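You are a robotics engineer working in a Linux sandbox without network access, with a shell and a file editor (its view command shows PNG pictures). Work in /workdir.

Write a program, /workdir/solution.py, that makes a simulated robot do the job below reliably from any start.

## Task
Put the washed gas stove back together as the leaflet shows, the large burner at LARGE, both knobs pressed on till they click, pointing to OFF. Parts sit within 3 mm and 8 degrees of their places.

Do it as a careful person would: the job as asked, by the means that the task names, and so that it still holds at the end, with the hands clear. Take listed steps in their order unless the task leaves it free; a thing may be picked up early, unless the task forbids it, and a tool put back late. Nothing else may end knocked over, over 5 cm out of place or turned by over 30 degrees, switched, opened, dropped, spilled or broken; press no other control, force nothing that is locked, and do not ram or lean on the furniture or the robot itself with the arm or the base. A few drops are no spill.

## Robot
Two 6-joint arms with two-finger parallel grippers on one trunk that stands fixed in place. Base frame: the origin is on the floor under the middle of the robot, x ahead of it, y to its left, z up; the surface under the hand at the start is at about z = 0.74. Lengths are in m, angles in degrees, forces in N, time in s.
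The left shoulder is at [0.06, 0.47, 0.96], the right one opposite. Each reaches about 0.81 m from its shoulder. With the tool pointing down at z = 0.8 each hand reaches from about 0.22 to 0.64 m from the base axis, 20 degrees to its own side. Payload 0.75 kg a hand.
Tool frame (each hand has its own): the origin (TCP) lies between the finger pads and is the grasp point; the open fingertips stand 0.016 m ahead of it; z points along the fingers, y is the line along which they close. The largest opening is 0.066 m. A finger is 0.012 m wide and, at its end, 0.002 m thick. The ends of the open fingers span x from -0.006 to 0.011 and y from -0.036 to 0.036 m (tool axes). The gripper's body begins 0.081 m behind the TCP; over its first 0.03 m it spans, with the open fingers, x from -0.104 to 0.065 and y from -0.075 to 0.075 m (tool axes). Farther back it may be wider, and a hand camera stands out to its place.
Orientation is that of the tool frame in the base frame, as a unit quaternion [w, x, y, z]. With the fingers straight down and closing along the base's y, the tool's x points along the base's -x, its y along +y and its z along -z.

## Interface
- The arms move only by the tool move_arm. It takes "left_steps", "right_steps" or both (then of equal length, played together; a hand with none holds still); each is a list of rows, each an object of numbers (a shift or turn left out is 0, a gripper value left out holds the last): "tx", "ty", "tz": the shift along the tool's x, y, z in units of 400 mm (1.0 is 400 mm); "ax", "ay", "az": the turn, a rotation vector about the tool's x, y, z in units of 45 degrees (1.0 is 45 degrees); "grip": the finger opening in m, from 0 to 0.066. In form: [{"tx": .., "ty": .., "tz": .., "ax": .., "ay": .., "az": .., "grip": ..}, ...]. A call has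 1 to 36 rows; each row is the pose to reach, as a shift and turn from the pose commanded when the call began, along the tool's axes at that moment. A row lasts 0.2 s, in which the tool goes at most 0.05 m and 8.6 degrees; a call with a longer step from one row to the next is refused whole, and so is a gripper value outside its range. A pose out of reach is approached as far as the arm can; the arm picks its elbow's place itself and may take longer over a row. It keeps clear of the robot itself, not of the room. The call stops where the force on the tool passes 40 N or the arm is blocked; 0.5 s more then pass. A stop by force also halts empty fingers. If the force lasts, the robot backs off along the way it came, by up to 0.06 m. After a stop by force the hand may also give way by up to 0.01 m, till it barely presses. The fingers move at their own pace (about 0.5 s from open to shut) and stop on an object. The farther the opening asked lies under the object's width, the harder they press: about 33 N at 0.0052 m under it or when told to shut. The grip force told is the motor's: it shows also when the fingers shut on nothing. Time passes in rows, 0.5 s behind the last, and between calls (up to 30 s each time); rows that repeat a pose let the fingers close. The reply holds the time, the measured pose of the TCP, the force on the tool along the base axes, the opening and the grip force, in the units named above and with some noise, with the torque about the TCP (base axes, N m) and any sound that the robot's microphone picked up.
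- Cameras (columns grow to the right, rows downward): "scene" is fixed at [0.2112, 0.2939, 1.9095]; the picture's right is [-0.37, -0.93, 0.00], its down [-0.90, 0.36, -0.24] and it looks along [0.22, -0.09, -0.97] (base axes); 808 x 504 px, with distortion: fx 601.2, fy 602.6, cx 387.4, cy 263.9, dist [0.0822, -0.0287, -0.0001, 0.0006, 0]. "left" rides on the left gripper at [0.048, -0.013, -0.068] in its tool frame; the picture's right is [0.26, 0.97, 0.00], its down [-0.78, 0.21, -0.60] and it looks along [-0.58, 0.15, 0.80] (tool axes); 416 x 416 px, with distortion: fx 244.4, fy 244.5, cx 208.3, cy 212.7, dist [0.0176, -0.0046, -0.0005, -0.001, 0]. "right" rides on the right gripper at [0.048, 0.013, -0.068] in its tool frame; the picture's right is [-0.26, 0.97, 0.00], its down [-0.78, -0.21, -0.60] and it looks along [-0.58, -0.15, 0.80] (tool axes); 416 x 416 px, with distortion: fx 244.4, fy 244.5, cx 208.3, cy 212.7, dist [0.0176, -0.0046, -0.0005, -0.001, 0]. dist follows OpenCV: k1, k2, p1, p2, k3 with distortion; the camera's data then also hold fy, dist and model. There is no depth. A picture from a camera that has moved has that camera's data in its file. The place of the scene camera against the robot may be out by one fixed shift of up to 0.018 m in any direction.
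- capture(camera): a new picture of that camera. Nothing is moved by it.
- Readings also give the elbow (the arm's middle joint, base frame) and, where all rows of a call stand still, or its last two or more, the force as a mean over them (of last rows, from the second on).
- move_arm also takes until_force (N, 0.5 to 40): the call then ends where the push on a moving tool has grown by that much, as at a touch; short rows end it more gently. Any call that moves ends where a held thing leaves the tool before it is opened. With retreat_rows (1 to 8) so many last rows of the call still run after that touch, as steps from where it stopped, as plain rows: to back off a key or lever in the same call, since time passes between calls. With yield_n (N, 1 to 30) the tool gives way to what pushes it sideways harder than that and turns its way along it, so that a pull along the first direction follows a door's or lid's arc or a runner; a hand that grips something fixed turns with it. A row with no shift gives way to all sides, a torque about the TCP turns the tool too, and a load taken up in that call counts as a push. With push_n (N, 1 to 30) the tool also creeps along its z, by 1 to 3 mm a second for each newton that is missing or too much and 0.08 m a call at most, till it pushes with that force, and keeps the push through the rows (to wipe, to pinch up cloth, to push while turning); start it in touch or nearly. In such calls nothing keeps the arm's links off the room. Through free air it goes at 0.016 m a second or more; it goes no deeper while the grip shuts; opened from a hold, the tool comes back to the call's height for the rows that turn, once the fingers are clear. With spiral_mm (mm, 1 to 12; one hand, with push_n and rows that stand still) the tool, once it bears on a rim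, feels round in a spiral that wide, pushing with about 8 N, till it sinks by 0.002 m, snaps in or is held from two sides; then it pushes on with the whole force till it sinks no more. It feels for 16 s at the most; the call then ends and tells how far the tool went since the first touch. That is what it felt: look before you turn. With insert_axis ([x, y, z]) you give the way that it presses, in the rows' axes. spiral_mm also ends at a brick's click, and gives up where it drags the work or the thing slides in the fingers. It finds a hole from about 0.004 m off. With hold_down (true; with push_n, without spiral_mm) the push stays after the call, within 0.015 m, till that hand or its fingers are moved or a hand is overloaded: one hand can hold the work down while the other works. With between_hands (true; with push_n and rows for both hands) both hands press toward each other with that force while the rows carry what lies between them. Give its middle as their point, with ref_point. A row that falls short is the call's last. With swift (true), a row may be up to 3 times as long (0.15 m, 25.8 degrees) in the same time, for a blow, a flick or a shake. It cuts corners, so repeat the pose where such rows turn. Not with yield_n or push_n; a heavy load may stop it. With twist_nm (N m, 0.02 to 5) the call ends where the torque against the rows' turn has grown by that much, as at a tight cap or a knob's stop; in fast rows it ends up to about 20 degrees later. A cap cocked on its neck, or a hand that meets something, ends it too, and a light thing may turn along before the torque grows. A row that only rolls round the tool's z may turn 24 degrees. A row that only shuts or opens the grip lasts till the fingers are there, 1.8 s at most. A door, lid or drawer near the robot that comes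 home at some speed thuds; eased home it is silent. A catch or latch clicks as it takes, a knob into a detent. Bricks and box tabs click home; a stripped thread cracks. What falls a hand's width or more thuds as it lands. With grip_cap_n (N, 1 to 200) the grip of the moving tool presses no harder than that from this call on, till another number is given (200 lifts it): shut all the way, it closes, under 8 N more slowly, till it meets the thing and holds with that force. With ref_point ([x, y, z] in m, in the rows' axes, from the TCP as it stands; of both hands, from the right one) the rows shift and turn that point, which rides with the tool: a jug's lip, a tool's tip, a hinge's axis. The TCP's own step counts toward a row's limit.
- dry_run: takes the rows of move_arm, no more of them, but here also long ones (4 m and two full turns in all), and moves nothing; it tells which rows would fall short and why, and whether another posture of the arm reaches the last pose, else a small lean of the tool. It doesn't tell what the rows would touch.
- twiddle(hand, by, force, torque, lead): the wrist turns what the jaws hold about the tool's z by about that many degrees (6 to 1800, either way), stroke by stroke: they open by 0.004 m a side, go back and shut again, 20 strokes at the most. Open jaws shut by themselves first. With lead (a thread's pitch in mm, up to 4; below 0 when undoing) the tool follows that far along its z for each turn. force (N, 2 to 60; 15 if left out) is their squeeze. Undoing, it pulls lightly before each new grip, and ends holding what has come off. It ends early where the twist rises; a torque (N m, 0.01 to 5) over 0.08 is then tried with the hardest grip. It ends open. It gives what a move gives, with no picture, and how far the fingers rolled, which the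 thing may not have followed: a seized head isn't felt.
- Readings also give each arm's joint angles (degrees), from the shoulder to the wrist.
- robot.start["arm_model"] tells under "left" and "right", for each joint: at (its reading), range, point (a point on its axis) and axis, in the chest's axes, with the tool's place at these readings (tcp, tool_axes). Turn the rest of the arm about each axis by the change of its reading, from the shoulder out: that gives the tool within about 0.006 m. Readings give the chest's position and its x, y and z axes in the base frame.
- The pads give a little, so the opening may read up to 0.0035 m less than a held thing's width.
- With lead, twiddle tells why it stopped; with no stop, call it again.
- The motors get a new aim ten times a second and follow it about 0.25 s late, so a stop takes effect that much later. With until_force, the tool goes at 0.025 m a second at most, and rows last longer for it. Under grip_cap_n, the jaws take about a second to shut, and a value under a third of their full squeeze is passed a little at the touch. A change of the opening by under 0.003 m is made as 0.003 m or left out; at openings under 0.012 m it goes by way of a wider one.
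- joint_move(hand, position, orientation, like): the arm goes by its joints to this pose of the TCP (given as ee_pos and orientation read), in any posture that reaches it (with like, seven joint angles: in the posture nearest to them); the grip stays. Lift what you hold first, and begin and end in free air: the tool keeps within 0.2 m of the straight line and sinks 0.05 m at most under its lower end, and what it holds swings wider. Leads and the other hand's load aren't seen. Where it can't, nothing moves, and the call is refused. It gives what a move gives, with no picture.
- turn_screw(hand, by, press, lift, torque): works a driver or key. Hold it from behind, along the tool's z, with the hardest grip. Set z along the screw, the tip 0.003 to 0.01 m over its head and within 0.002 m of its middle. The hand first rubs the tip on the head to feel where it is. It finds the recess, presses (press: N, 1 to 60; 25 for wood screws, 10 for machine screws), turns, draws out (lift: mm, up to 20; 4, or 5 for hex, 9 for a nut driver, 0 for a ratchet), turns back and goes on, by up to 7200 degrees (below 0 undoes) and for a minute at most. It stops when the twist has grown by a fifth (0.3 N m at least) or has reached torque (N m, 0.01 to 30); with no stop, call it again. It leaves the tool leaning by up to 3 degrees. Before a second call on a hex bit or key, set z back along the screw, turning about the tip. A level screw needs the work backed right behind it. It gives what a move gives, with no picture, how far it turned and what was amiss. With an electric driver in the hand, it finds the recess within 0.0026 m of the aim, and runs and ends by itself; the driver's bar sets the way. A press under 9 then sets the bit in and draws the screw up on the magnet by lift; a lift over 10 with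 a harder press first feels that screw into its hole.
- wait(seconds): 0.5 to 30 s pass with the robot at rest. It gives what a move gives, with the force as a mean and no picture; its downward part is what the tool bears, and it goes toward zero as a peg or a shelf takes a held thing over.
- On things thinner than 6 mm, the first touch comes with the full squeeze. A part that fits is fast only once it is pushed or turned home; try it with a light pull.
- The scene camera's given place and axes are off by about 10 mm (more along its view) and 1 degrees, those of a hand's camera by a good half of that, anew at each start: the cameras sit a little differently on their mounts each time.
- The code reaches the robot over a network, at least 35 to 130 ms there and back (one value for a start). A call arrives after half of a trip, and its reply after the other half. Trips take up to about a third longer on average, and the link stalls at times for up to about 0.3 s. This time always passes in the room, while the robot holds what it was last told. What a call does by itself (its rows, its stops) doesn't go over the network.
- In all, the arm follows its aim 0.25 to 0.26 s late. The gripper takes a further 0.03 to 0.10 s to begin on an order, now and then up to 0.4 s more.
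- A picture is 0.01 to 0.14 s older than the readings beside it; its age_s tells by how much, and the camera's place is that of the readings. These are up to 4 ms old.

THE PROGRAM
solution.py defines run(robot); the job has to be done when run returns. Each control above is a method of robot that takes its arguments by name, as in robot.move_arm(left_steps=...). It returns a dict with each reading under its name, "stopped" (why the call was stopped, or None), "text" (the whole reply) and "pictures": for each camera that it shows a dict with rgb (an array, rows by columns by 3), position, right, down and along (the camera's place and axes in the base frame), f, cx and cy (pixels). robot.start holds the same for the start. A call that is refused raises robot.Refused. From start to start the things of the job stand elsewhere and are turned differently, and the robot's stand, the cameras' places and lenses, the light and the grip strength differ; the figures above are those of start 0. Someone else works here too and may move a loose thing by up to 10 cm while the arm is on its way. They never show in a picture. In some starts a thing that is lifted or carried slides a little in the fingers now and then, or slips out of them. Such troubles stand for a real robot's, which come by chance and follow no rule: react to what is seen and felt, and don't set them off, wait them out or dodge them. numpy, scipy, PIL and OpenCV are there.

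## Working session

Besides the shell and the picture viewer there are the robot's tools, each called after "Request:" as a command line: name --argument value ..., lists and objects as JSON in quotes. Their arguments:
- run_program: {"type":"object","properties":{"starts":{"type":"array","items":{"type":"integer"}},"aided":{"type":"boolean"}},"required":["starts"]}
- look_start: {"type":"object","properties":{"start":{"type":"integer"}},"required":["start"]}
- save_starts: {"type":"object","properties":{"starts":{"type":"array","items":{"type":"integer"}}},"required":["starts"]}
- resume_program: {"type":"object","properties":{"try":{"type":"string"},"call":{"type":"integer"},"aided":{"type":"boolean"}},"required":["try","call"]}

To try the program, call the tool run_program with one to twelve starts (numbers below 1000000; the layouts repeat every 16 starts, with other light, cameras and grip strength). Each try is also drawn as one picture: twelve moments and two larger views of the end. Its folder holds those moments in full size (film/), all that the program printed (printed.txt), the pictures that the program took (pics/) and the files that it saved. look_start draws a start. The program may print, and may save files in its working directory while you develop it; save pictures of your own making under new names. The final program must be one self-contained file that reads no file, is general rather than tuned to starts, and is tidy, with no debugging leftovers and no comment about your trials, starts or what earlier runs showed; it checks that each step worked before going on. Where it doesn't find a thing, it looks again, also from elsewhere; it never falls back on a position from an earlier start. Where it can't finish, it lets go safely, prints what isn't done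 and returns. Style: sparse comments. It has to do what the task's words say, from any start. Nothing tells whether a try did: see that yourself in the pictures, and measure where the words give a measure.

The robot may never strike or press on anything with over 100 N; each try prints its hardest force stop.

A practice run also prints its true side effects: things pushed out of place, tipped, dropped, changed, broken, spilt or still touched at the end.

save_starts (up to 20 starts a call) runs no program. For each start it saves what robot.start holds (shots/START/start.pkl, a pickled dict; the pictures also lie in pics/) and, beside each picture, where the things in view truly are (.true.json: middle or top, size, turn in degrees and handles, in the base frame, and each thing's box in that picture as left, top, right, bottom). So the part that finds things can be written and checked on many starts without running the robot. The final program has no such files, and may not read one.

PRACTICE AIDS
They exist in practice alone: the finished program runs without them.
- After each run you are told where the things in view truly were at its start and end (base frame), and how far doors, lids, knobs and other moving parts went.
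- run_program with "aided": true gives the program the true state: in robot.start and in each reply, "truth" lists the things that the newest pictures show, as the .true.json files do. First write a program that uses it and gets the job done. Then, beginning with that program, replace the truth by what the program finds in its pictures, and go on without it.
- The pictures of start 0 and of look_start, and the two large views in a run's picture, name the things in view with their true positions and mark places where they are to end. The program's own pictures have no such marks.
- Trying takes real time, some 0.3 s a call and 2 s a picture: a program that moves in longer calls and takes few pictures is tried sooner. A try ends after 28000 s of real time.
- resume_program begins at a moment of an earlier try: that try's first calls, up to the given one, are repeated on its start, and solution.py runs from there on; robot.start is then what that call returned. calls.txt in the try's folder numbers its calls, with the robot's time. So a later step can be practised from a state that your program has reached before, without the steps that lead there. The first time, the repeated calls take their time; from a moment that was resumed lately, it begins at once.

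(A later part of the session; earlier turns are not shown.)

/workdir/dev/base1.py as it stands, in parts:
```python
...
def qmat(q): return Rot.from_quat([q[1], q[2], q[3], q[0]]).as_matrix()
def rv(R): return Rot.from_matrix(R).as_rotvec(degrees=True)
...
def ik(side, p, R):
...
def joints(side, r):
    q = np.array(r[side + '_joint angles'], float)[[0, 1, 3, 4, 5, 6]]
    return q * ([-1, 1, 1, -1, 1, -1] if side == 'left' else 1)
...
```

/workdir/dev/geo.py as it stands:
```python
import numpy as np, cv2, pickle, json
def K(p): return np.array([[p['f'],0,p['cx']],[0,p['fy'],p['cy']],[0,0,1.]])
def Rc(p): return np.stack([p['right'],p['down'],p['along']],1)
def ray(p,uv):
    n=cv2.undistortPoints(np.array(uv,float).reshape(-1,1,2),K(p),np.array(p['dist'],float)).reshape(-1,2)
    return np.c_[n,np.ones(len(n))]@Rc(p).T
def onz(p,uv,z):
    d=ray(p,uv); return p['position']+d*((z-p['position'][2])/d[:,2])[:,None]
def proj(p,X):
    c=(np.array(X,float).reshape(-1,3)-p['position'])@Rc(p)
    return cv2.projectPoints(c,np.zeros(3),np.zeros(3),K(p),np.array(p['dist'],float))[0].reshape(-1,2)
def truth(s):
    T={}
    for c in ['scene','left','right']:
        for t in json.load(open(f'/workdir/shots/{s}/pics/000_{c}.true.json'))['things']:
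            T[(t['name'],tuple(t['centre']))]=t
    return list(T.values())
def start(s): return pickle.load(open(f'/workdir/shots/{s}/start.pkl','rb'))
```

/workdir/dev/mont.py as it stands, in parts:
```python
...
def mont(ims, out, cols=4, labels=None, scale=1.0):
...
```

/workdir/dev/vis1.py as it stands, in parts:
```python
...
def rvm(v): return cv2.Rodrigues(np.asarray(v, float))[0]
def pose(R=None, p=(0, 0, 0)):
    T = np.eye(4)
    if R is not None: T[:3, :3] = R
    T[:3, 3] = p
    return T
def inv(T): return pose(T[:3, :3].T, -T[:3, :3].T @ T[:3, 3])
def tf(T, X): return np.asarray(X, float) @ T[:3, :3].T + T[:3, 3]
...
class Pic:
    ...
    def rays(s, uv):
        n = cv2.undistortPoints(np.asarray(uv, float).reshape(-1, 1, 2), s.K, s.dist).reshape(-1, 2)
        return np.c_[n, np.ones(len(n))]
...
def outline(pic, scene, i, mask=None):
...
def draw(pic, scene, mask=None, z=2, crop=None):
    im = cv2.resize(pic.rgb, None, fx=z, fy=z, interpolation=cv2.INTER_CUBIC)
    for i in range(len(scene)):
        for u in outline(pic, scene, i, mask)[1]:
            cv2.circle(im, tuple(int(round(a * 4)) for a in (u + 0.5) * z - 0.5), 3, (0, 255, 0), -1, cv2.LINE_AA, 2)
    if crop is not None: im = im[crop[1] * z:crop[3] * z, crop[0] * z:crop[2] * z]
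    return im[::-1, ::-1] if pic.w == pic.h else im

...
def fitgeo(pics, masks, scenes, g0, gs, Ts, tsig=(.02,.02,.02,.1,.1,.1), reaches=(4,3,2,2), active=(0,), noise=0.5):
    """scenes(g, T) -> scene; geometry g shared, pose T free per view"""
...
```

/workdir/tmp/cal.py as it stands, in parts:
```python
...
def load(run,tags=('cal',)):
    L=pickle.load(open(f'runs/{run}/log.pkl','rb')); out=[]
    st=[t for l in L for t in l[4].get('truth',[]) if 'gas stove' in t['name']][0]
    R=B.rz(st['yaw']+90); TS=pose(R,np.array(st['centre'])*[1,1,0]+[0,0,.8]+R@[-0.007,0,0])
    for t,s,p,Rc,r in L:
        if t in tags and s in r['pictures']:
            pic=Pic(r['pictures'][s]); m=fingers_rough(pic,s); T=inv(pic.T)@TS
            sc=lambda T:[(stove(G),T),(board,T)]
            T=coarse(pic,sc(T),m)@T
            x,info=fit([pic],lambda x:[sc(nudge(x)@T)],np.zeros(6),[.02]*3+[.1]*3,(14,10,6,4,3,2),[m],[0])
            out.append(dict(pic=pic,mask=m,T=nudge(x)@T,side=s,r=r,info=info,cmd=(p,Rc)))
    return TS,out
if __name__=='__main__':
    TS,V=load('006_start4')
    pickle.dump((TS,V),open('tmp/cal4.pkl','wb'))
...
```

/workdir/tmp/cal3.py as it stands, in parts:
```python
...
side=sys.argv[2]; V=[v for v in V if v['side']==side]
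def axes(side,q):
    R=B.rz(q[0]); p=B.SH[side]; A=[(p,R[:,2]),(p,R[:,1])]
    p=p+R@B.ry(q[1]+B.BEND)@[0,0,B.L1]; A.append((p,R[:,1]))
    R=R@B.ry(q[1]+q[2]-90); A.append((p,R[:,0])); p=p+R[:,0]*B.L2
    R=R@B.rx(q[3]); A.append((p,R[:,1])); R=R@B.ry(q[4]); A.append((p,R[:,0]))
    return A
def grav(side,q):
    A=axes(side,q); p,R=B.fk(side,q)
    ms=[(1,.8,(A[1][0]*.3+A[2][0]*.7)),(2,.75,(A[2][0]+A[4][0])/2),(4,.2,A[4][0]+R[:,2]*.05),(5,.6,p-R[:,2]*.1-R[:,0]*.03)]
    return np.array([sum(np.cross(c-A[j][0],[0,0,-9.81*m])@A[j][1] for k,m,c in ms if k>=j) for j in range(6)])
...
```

View /workdir/tmp/a.png

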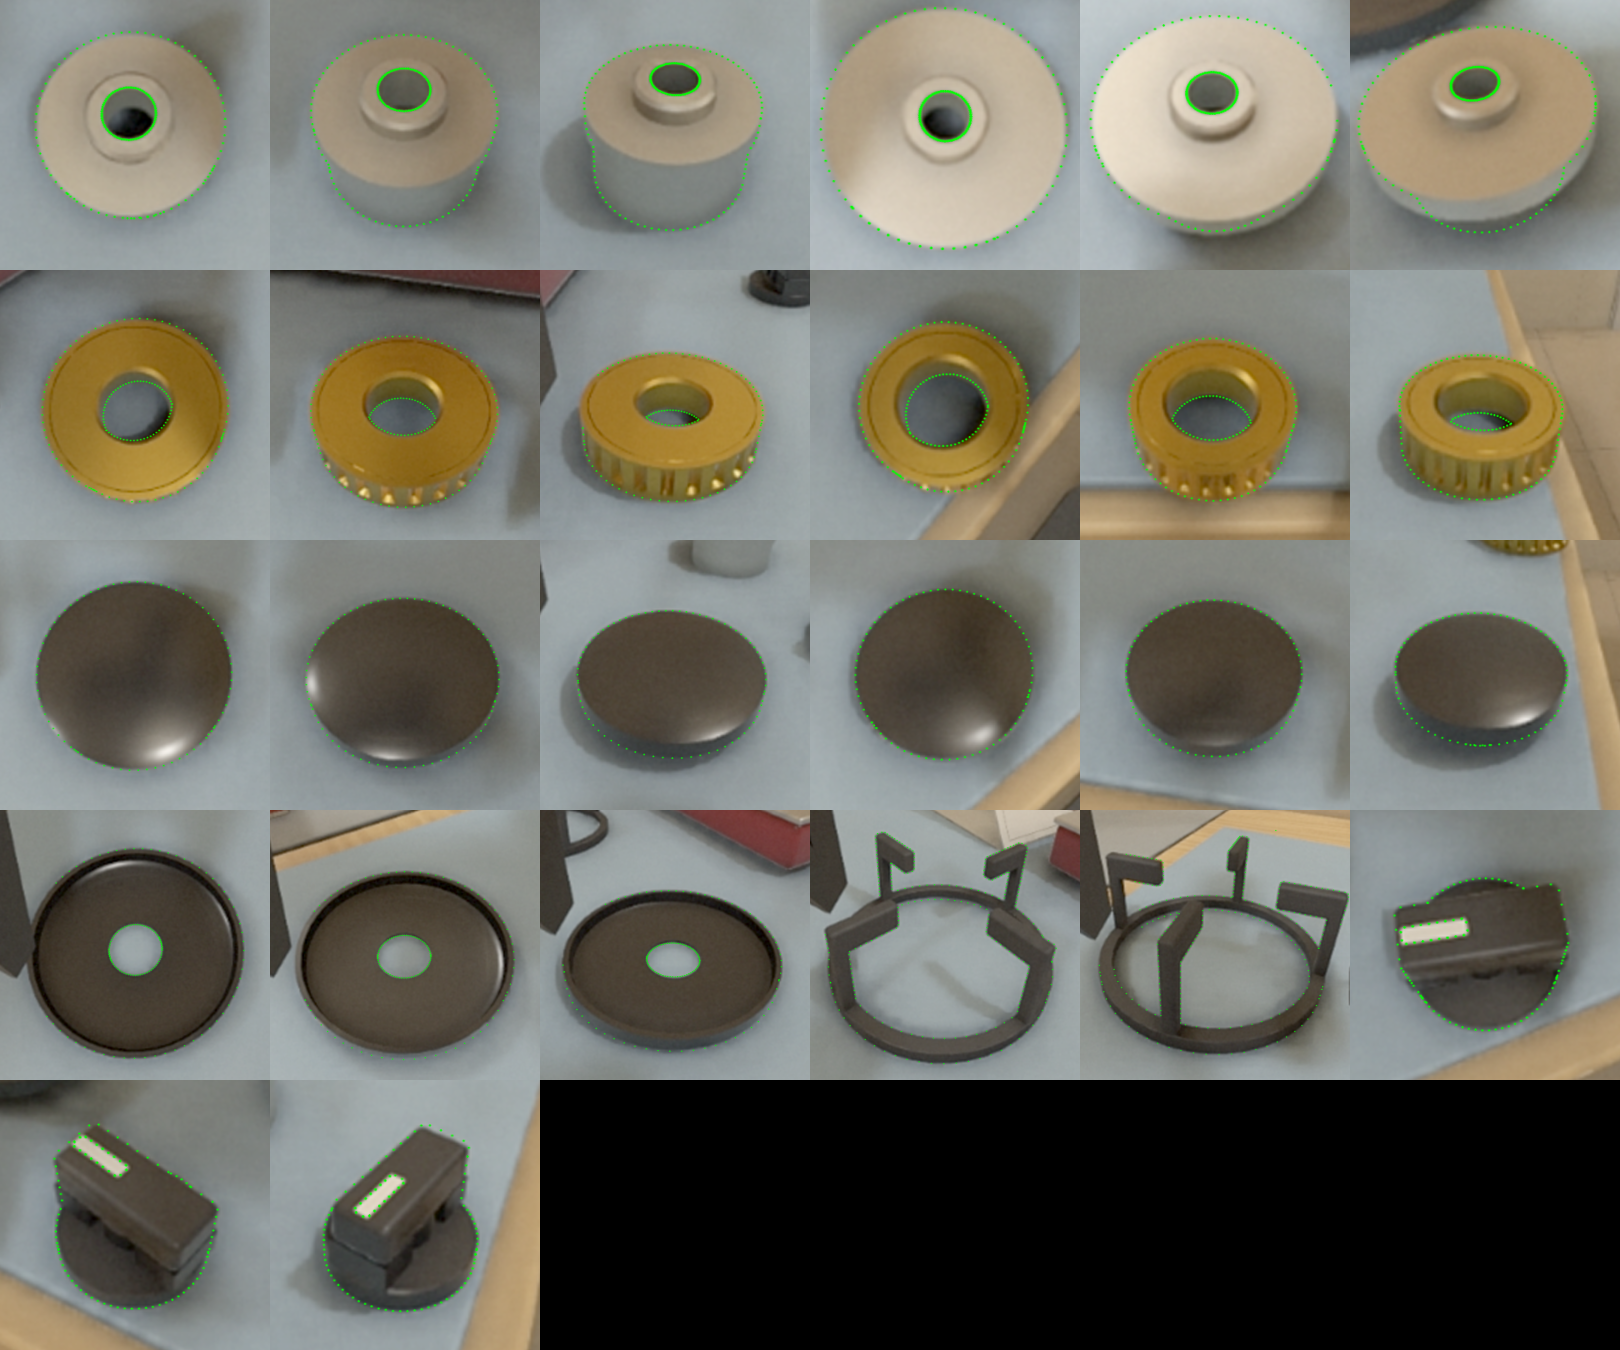

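```bash
cd /workdir; cat >> dev/vis1.py <<'EOF'

class Box:
    def __init__(s, mat, lo, hi, yaw=0.0, n=12, top=None):
        s.mat, s.n = mat, n
        x0, y0, x1, y1 = top or (lo[0], lo[1], hi[0], hi[1])
        V = [(x, y, lo[2]) for y in (lo[1], hi[1]) for x in (lo[0], hi[0])] + [(x, y, hi[2]) for y in (y0, y1) for x in (x0, x1)]
        s.V = V = np.array(V, float) @ rvm([0, 0, np.radians(yaw)]).T
        F = np.array([(0, 2, 4), (1, 3, 5), (0, 1, 4), (2, 3, 6), (0, 1, 2), (4, 5, 6)])
        N = np.cross(V[F[:, 1]] - V[F[:, 0]], V[F[:, 2]] - V[F[:, 0]]); N /= np.linalg.norm(N, axis=1)[:, None]
        s.N = N * np.sign((N * (V[F[:, 0]] - V.mean(0))).sum(1))[:, None]; s.c = (s.N * V[F[:, 0]]).sum(1)
    def hit(s, o, d):
        k = d @ s.N.T; t = (s.c - s.N @ o) / np.where(np.abs(k) < 1e-9, 1e-9, k)
        t0, t1 = np.where(k <= -1e-9, t, -np.inf).max(1), np.where(k > -1e-9, t, np.inf).min(1)
        return np.where((t0 < t1) & (t0 > 0), t0, np.inf)
    def edges(s, o):
        E = [(s.V[i], s.V[i | b] - s.V[i]) for b in (1, 2, 4) for i in range(8) if not i & b]
        big = max(np.linalg.norm(e) for _, e in E); P, T = [np.zeros((0, 3))], [np.zeros((0, 3))]
        for k, (a, e) in enumerate(E):
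            m = s.n[k // 4] if isinstance(s.n, tuple) else int(round(s.n * np.linalg.norm(e) / big))
            if m: P.append(a + ((np.arange(m) + 0.5) / m)[:, None] * e); T.append(np.tile(e / m, (m, 1)))
        return np.vstack(P), np.vstack(T)
EOF
cat > tmp/fing.py <<'EOF'
import sys; sys.path.insert(0,'tmp')
from cal import *
import geo
np.set_printoptions(suppress=True,linewidth=170,precision=2)
L=pickle.load(open('runs/007_start0/log.pkl','rb'))
def fingers(g,w):
    zt,xa,xb,t,xc,xd,tb,y0,y1=g; zb=-0.03; out=[]
    for s in (1,-1):
        a,b=sorted((s*(w/2+y1),s*(w/2+y1+tb))); c,d=sorted((s*(w/2+y0),s*(w/2+y0+t)))
        out.append(Box('black',(xc,a,zb),(xd,b,zt),n=(8,2,40),top=(xa,c,xb,d)))
    return out
g0=np.array([16,-2,7,2,-22,22,12,0,0])*1e-3
def mount(r,s): 
    return inv(pose(B.qmat(r[s+'_orientation']),r[s+'_ee_pos']))@Pic(r['pictures'][s]).T
d0=geo.start(0)
P=[(Pic(r['pictures']['left']),r['left_gripper_width']) for t,s,p,R,r in L if t=='fing' and 'left' in r['pictures']]
T0=inv(mount(d0,'left'))
# triangulate tips by hand-picked pixels
def tri(pts,ws,sg):
    A=[];b=[]
    for (u,v),w in zip(pts,ws):
        d=P[0][0].rays([[415-u,415-v]])[0]; d/=np.linalg.norm(d); Q=np.eye(3)-np.outer(d,d)
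        A.append(Q); b.append(-Q@(T0[:3,:3]@[0,sg*w/2,0]))
    return tf(inv(T0),np.linalg.lstsq(np.vstack(A),np.concatenate(b),rcond=None)[0])*1e3
ws=[.066,.05,.035,.02,.01]
print(tri([(116,227),(137,232),(158,237),(177,242),(191,246)],ws,1),tri([(127,206),(148,211),(167,216),(186,220),(199,223)],ws,1))
print(tri([(311,277),(285,271),(261,265),(239,259),(222,255)],ws,-1),tri([(311,250),(286,244),(263,238)],ws,-1))
def on(u,v,y):
    d=inv(T0)[:3,:3]@P[0][0].rays([[415-u,415-v]])[0]; o=inv(T0)[:3,3]; return (o+d*(y-o[1])/d[1])*1e3
print(on(116,227,.033),on(127,206,.033),on(0,125,.033),on(78,0,.033),on(311,277,-.033),on(311,250,-.033),on(415,274,-.033),on(415,88,-.033))
EOF
python3 tmp/fing.py
```

```text
[11.75 -3.51  7.46] [ 2.99 -3.9   6.52]
[12.79 -4.64  6.96] [ 4.4  -3.87  4.93]
[ 8.91 33.   13.37] [-0.95 33.   12.76] [ 19.79  33.   -40.25] [-13.41  33.   -50.39] [ 19.19 -33.    -7.05] [ 11.47 -33.    -6.89] [ 31.46 -33.   -41.11] [  6.86 -33.   -49.48]
```

```bash
cd /workdir; python3 - <<'EOF'
s=open('tmp/fing.py').read()
s=s[:s.index('# triangulate')]
s+='''
g0=np.array([16,-2,7,2,-15,17,10,0,0])*1e-3
def search(pic,w,T,g):
    f=cv2.GaussianBlur(pic.feat[...,0],(0,0),2.5); gx,gy=cv2.Sobel(f,-1,1,0),cv2.Sobel(f,-1,0,1)
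    P,uv,n,jump,idx=outline(pic,[(fingers(g,w),T)],0)
    S=np.stack(np.meshgrid(*[np.arange(-14,14.1,1.4)]*3),-1).reshape(-1,1,3)*1e-3
    m=pic.px(tf(T,P[None]+S)).astype(np.float32)
    gg=(cv2.remap(gx,m,None,1)*n[:,0]+cv2.remap(gy,m,None,1)*n[:,1])*np.sign(jump[:,0])
    k=np.clip(gg,0,0.6).sum(1).argmax(); return T@pose(None,S[k,0])
pics=[];W=[];Ts=[];N=[]
for s in list(range(16))+[16,19,23,35]:
    d=geo.start(s)
    for side in ('left','right'):
        pic=Pic(d['pictures'][side]); pics.append(pic); W.append(d[side+'_gripper_width']); N.append(inv(mount(d,side)))
for pic,w in P[:4]: pics.append(pic); W.append(w); N.append(T0)
g=g0
for it in range(2):
    Ts=[search(p,w,T,g) for p,w,T in zip(pics,W,N)]
    g,Ts,sd=fitgeo(pics,[None]*len(pics),lambda g,T,v:[(fingers(g,W[v]),T)],g,np.array([0,2,2,1,4,4,4,1,2])*1e-3,Ts,tsig=(.01,.01,.01,.005,.005,.005),reaches=(14,10,6,4,3))
    E=np.array([np.r_[(inv(n)@T)[:3,3]*1e3,B.rv((inv(n)@T)[:3,:3])] for n,T in zip(N,Ts)])
    print(g*1e3,sd*1e3,'\\n',E[:40].mean(0),E[:40].std(0),'\\n',E[0],'\\n',E[40:])
mont([draw(pics[k],[(fingers(g,W[k]),Ts[k])],None,1) for k in (0,1,6,9,41,42,43,23)],'tmp/a.png',4)
'''
open('tmp/fing.py','w').write(s)
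EOF
python3 tmp/fing.py
```

```text
good 0.989 rms 0.136
[ 16.    -1.9    8.08   1.76 -18.05  17.51  16.75   0.1    4.47] [0.   0.99 0.98 0.16 1.01 0.99 0.39 0.26 0.29] 
 [ 1.03 -0.5   0.4   0.13 -0.01  0.07] [5.23 3.5  5.7  0.26 0.3  0.37] 
 [ 4.58 -3.83 -9.19  0.01  0.21  0.63] 
 [[ 4.6  -3.82 -9.23  0.    0.22  0.62]
 [ 4.5  -3.82 -9.01 -0.01  0.13  0.64]
 [ 4.31 -3.77 -8.55 -0.08  0.07  0.64]
 [ 4.37 -3.83 -8.7  -0.24 -0.03  0.51]]
good 0.99 rms 0.143
[ 16.    -1.68   8.09   1.74 -18.37  17.12  17.72  -0.57   4.07] [0.   0.97 0.97 0.16 0.99 0.98 0.37 0.08 0.12] 
 [ 1.81 -0.49 -1.36  0.12 -0.02  0.07] [5.14 3.43 5.59 0.26 0.27 0.37] 
 [  5.3   -3.98 -10.77   0.1    0.16   0.66] 
 [[  5.31  -3.98 -10.79   0.1    0.17   0.65]
 [  5.44  -4.04 -11.14   0.1    0.16   0.65]
 [  5.66  -4.11 -11.63   0.07   0.18   0.64]
 [  6.9   -4.45 -14.49  -0.03   0.21   0.55]]
```

View /workdir/tmp/a.png

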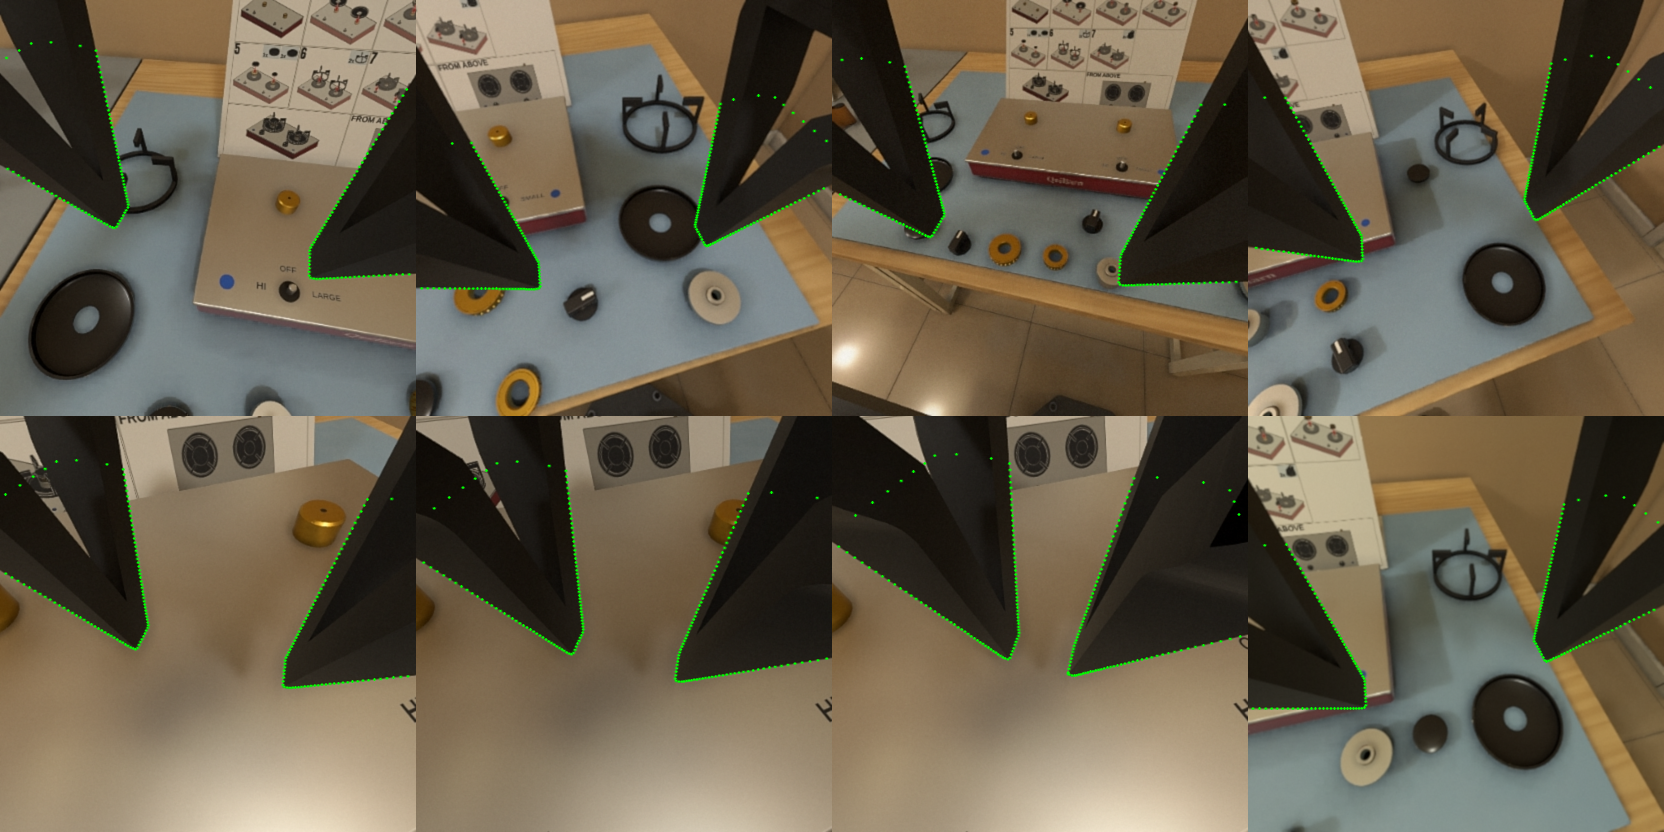

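```bash
cd /workdir; cat > tmp/fr.py <<'EOF'
import sys,pickle; sys.path.insert(0,'dev')
import numpy as np, base1 as B
np.set_printoptions(suppress=True,linewidth=170,precision=2)
src=open('tmp/cal3.py').read(); exec(src[src.index('def axes'):src.index('D=[]')])
for run in ('006_start4','007_start0'):
  L=pickle.load(open(f'runs/{run}/log.pkl','rb'))
  for side in ('left','right'):
    D=[];prev=None
    for t,s,p,R,r in L:
        if s!=side or r['pictures']: continue
        q=B.joints(s,r); c=B.ik(s,p,R)
        if prev is not None and not t.startswith('rep'): D.append((q-c,q-prev,grav(s,q)))
        prev=q
    if len(D)<5: continue
    D=np.array(D); print(run,side,len(D))
    for j in range(6):
        k=np.abs(D[:,1,j])>0.5; s=np.sign(D[k,1,j]); g=D[k,2,j]
        A=np.c_[-s,g] if j in (1,2,3,4) else np.c_[-s]
        x=np.linalg.lstsq(A,D[k,0,j],rcond=None)[0]; print('  ',j,k.sum(),x.round(3),'rms',(A@x-D[k,0,j]).std().round(2),'mean',(D[k,0,j]-A@x).mean().round(2))
EOF
python3 tmp/fr.py
```

```text
006_start4 left 35
   0 25 [0.17] rms 0.1 mean 0.0
   1 30 [0.7  0.15] rms 0.16 mean -0.0
   2 33 [0.41 0.17] rms 0.34 mean 0.0
   3 31 [0.12 0.88] rms 0.17 mean 0.0
   4 33 [0.1 0.2] rms 0.26 mean -0.05
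   5 32 [0.35] rms 0.22 mean 0.08
007_start0 left 53
   0 25 [0.2] rms 0.18 mean -0.07
   1 37 [0.62 0.15] rms 0.17 mean -0.01
   2 41 [0.51 0.15] rms 0.33 mean 0.01
   3 25 [0.14 0.88] rms 0.18 mean 0.06
   4 41 [0.12 0.28] rms 0.28 mean -0.02
   5 35 [0.38] rms 0.25 mean -0.08
007_start0 right 5
   0 3 [0.37] rms 0.06 mean -0.16
   1 5 [0.58 0.15] rms 0.14 mean 0.01
   2 5 [0.47 0.14] rms 0.18 mean 0.01
   3 4 [0.08 0.39] rms 0.34 mean 0.04
   4 5 [ 0.18 -0.9 ] rms 0.09 mean 0.02
   5 4 [0.54] rms 0.32 mean -0.28
```

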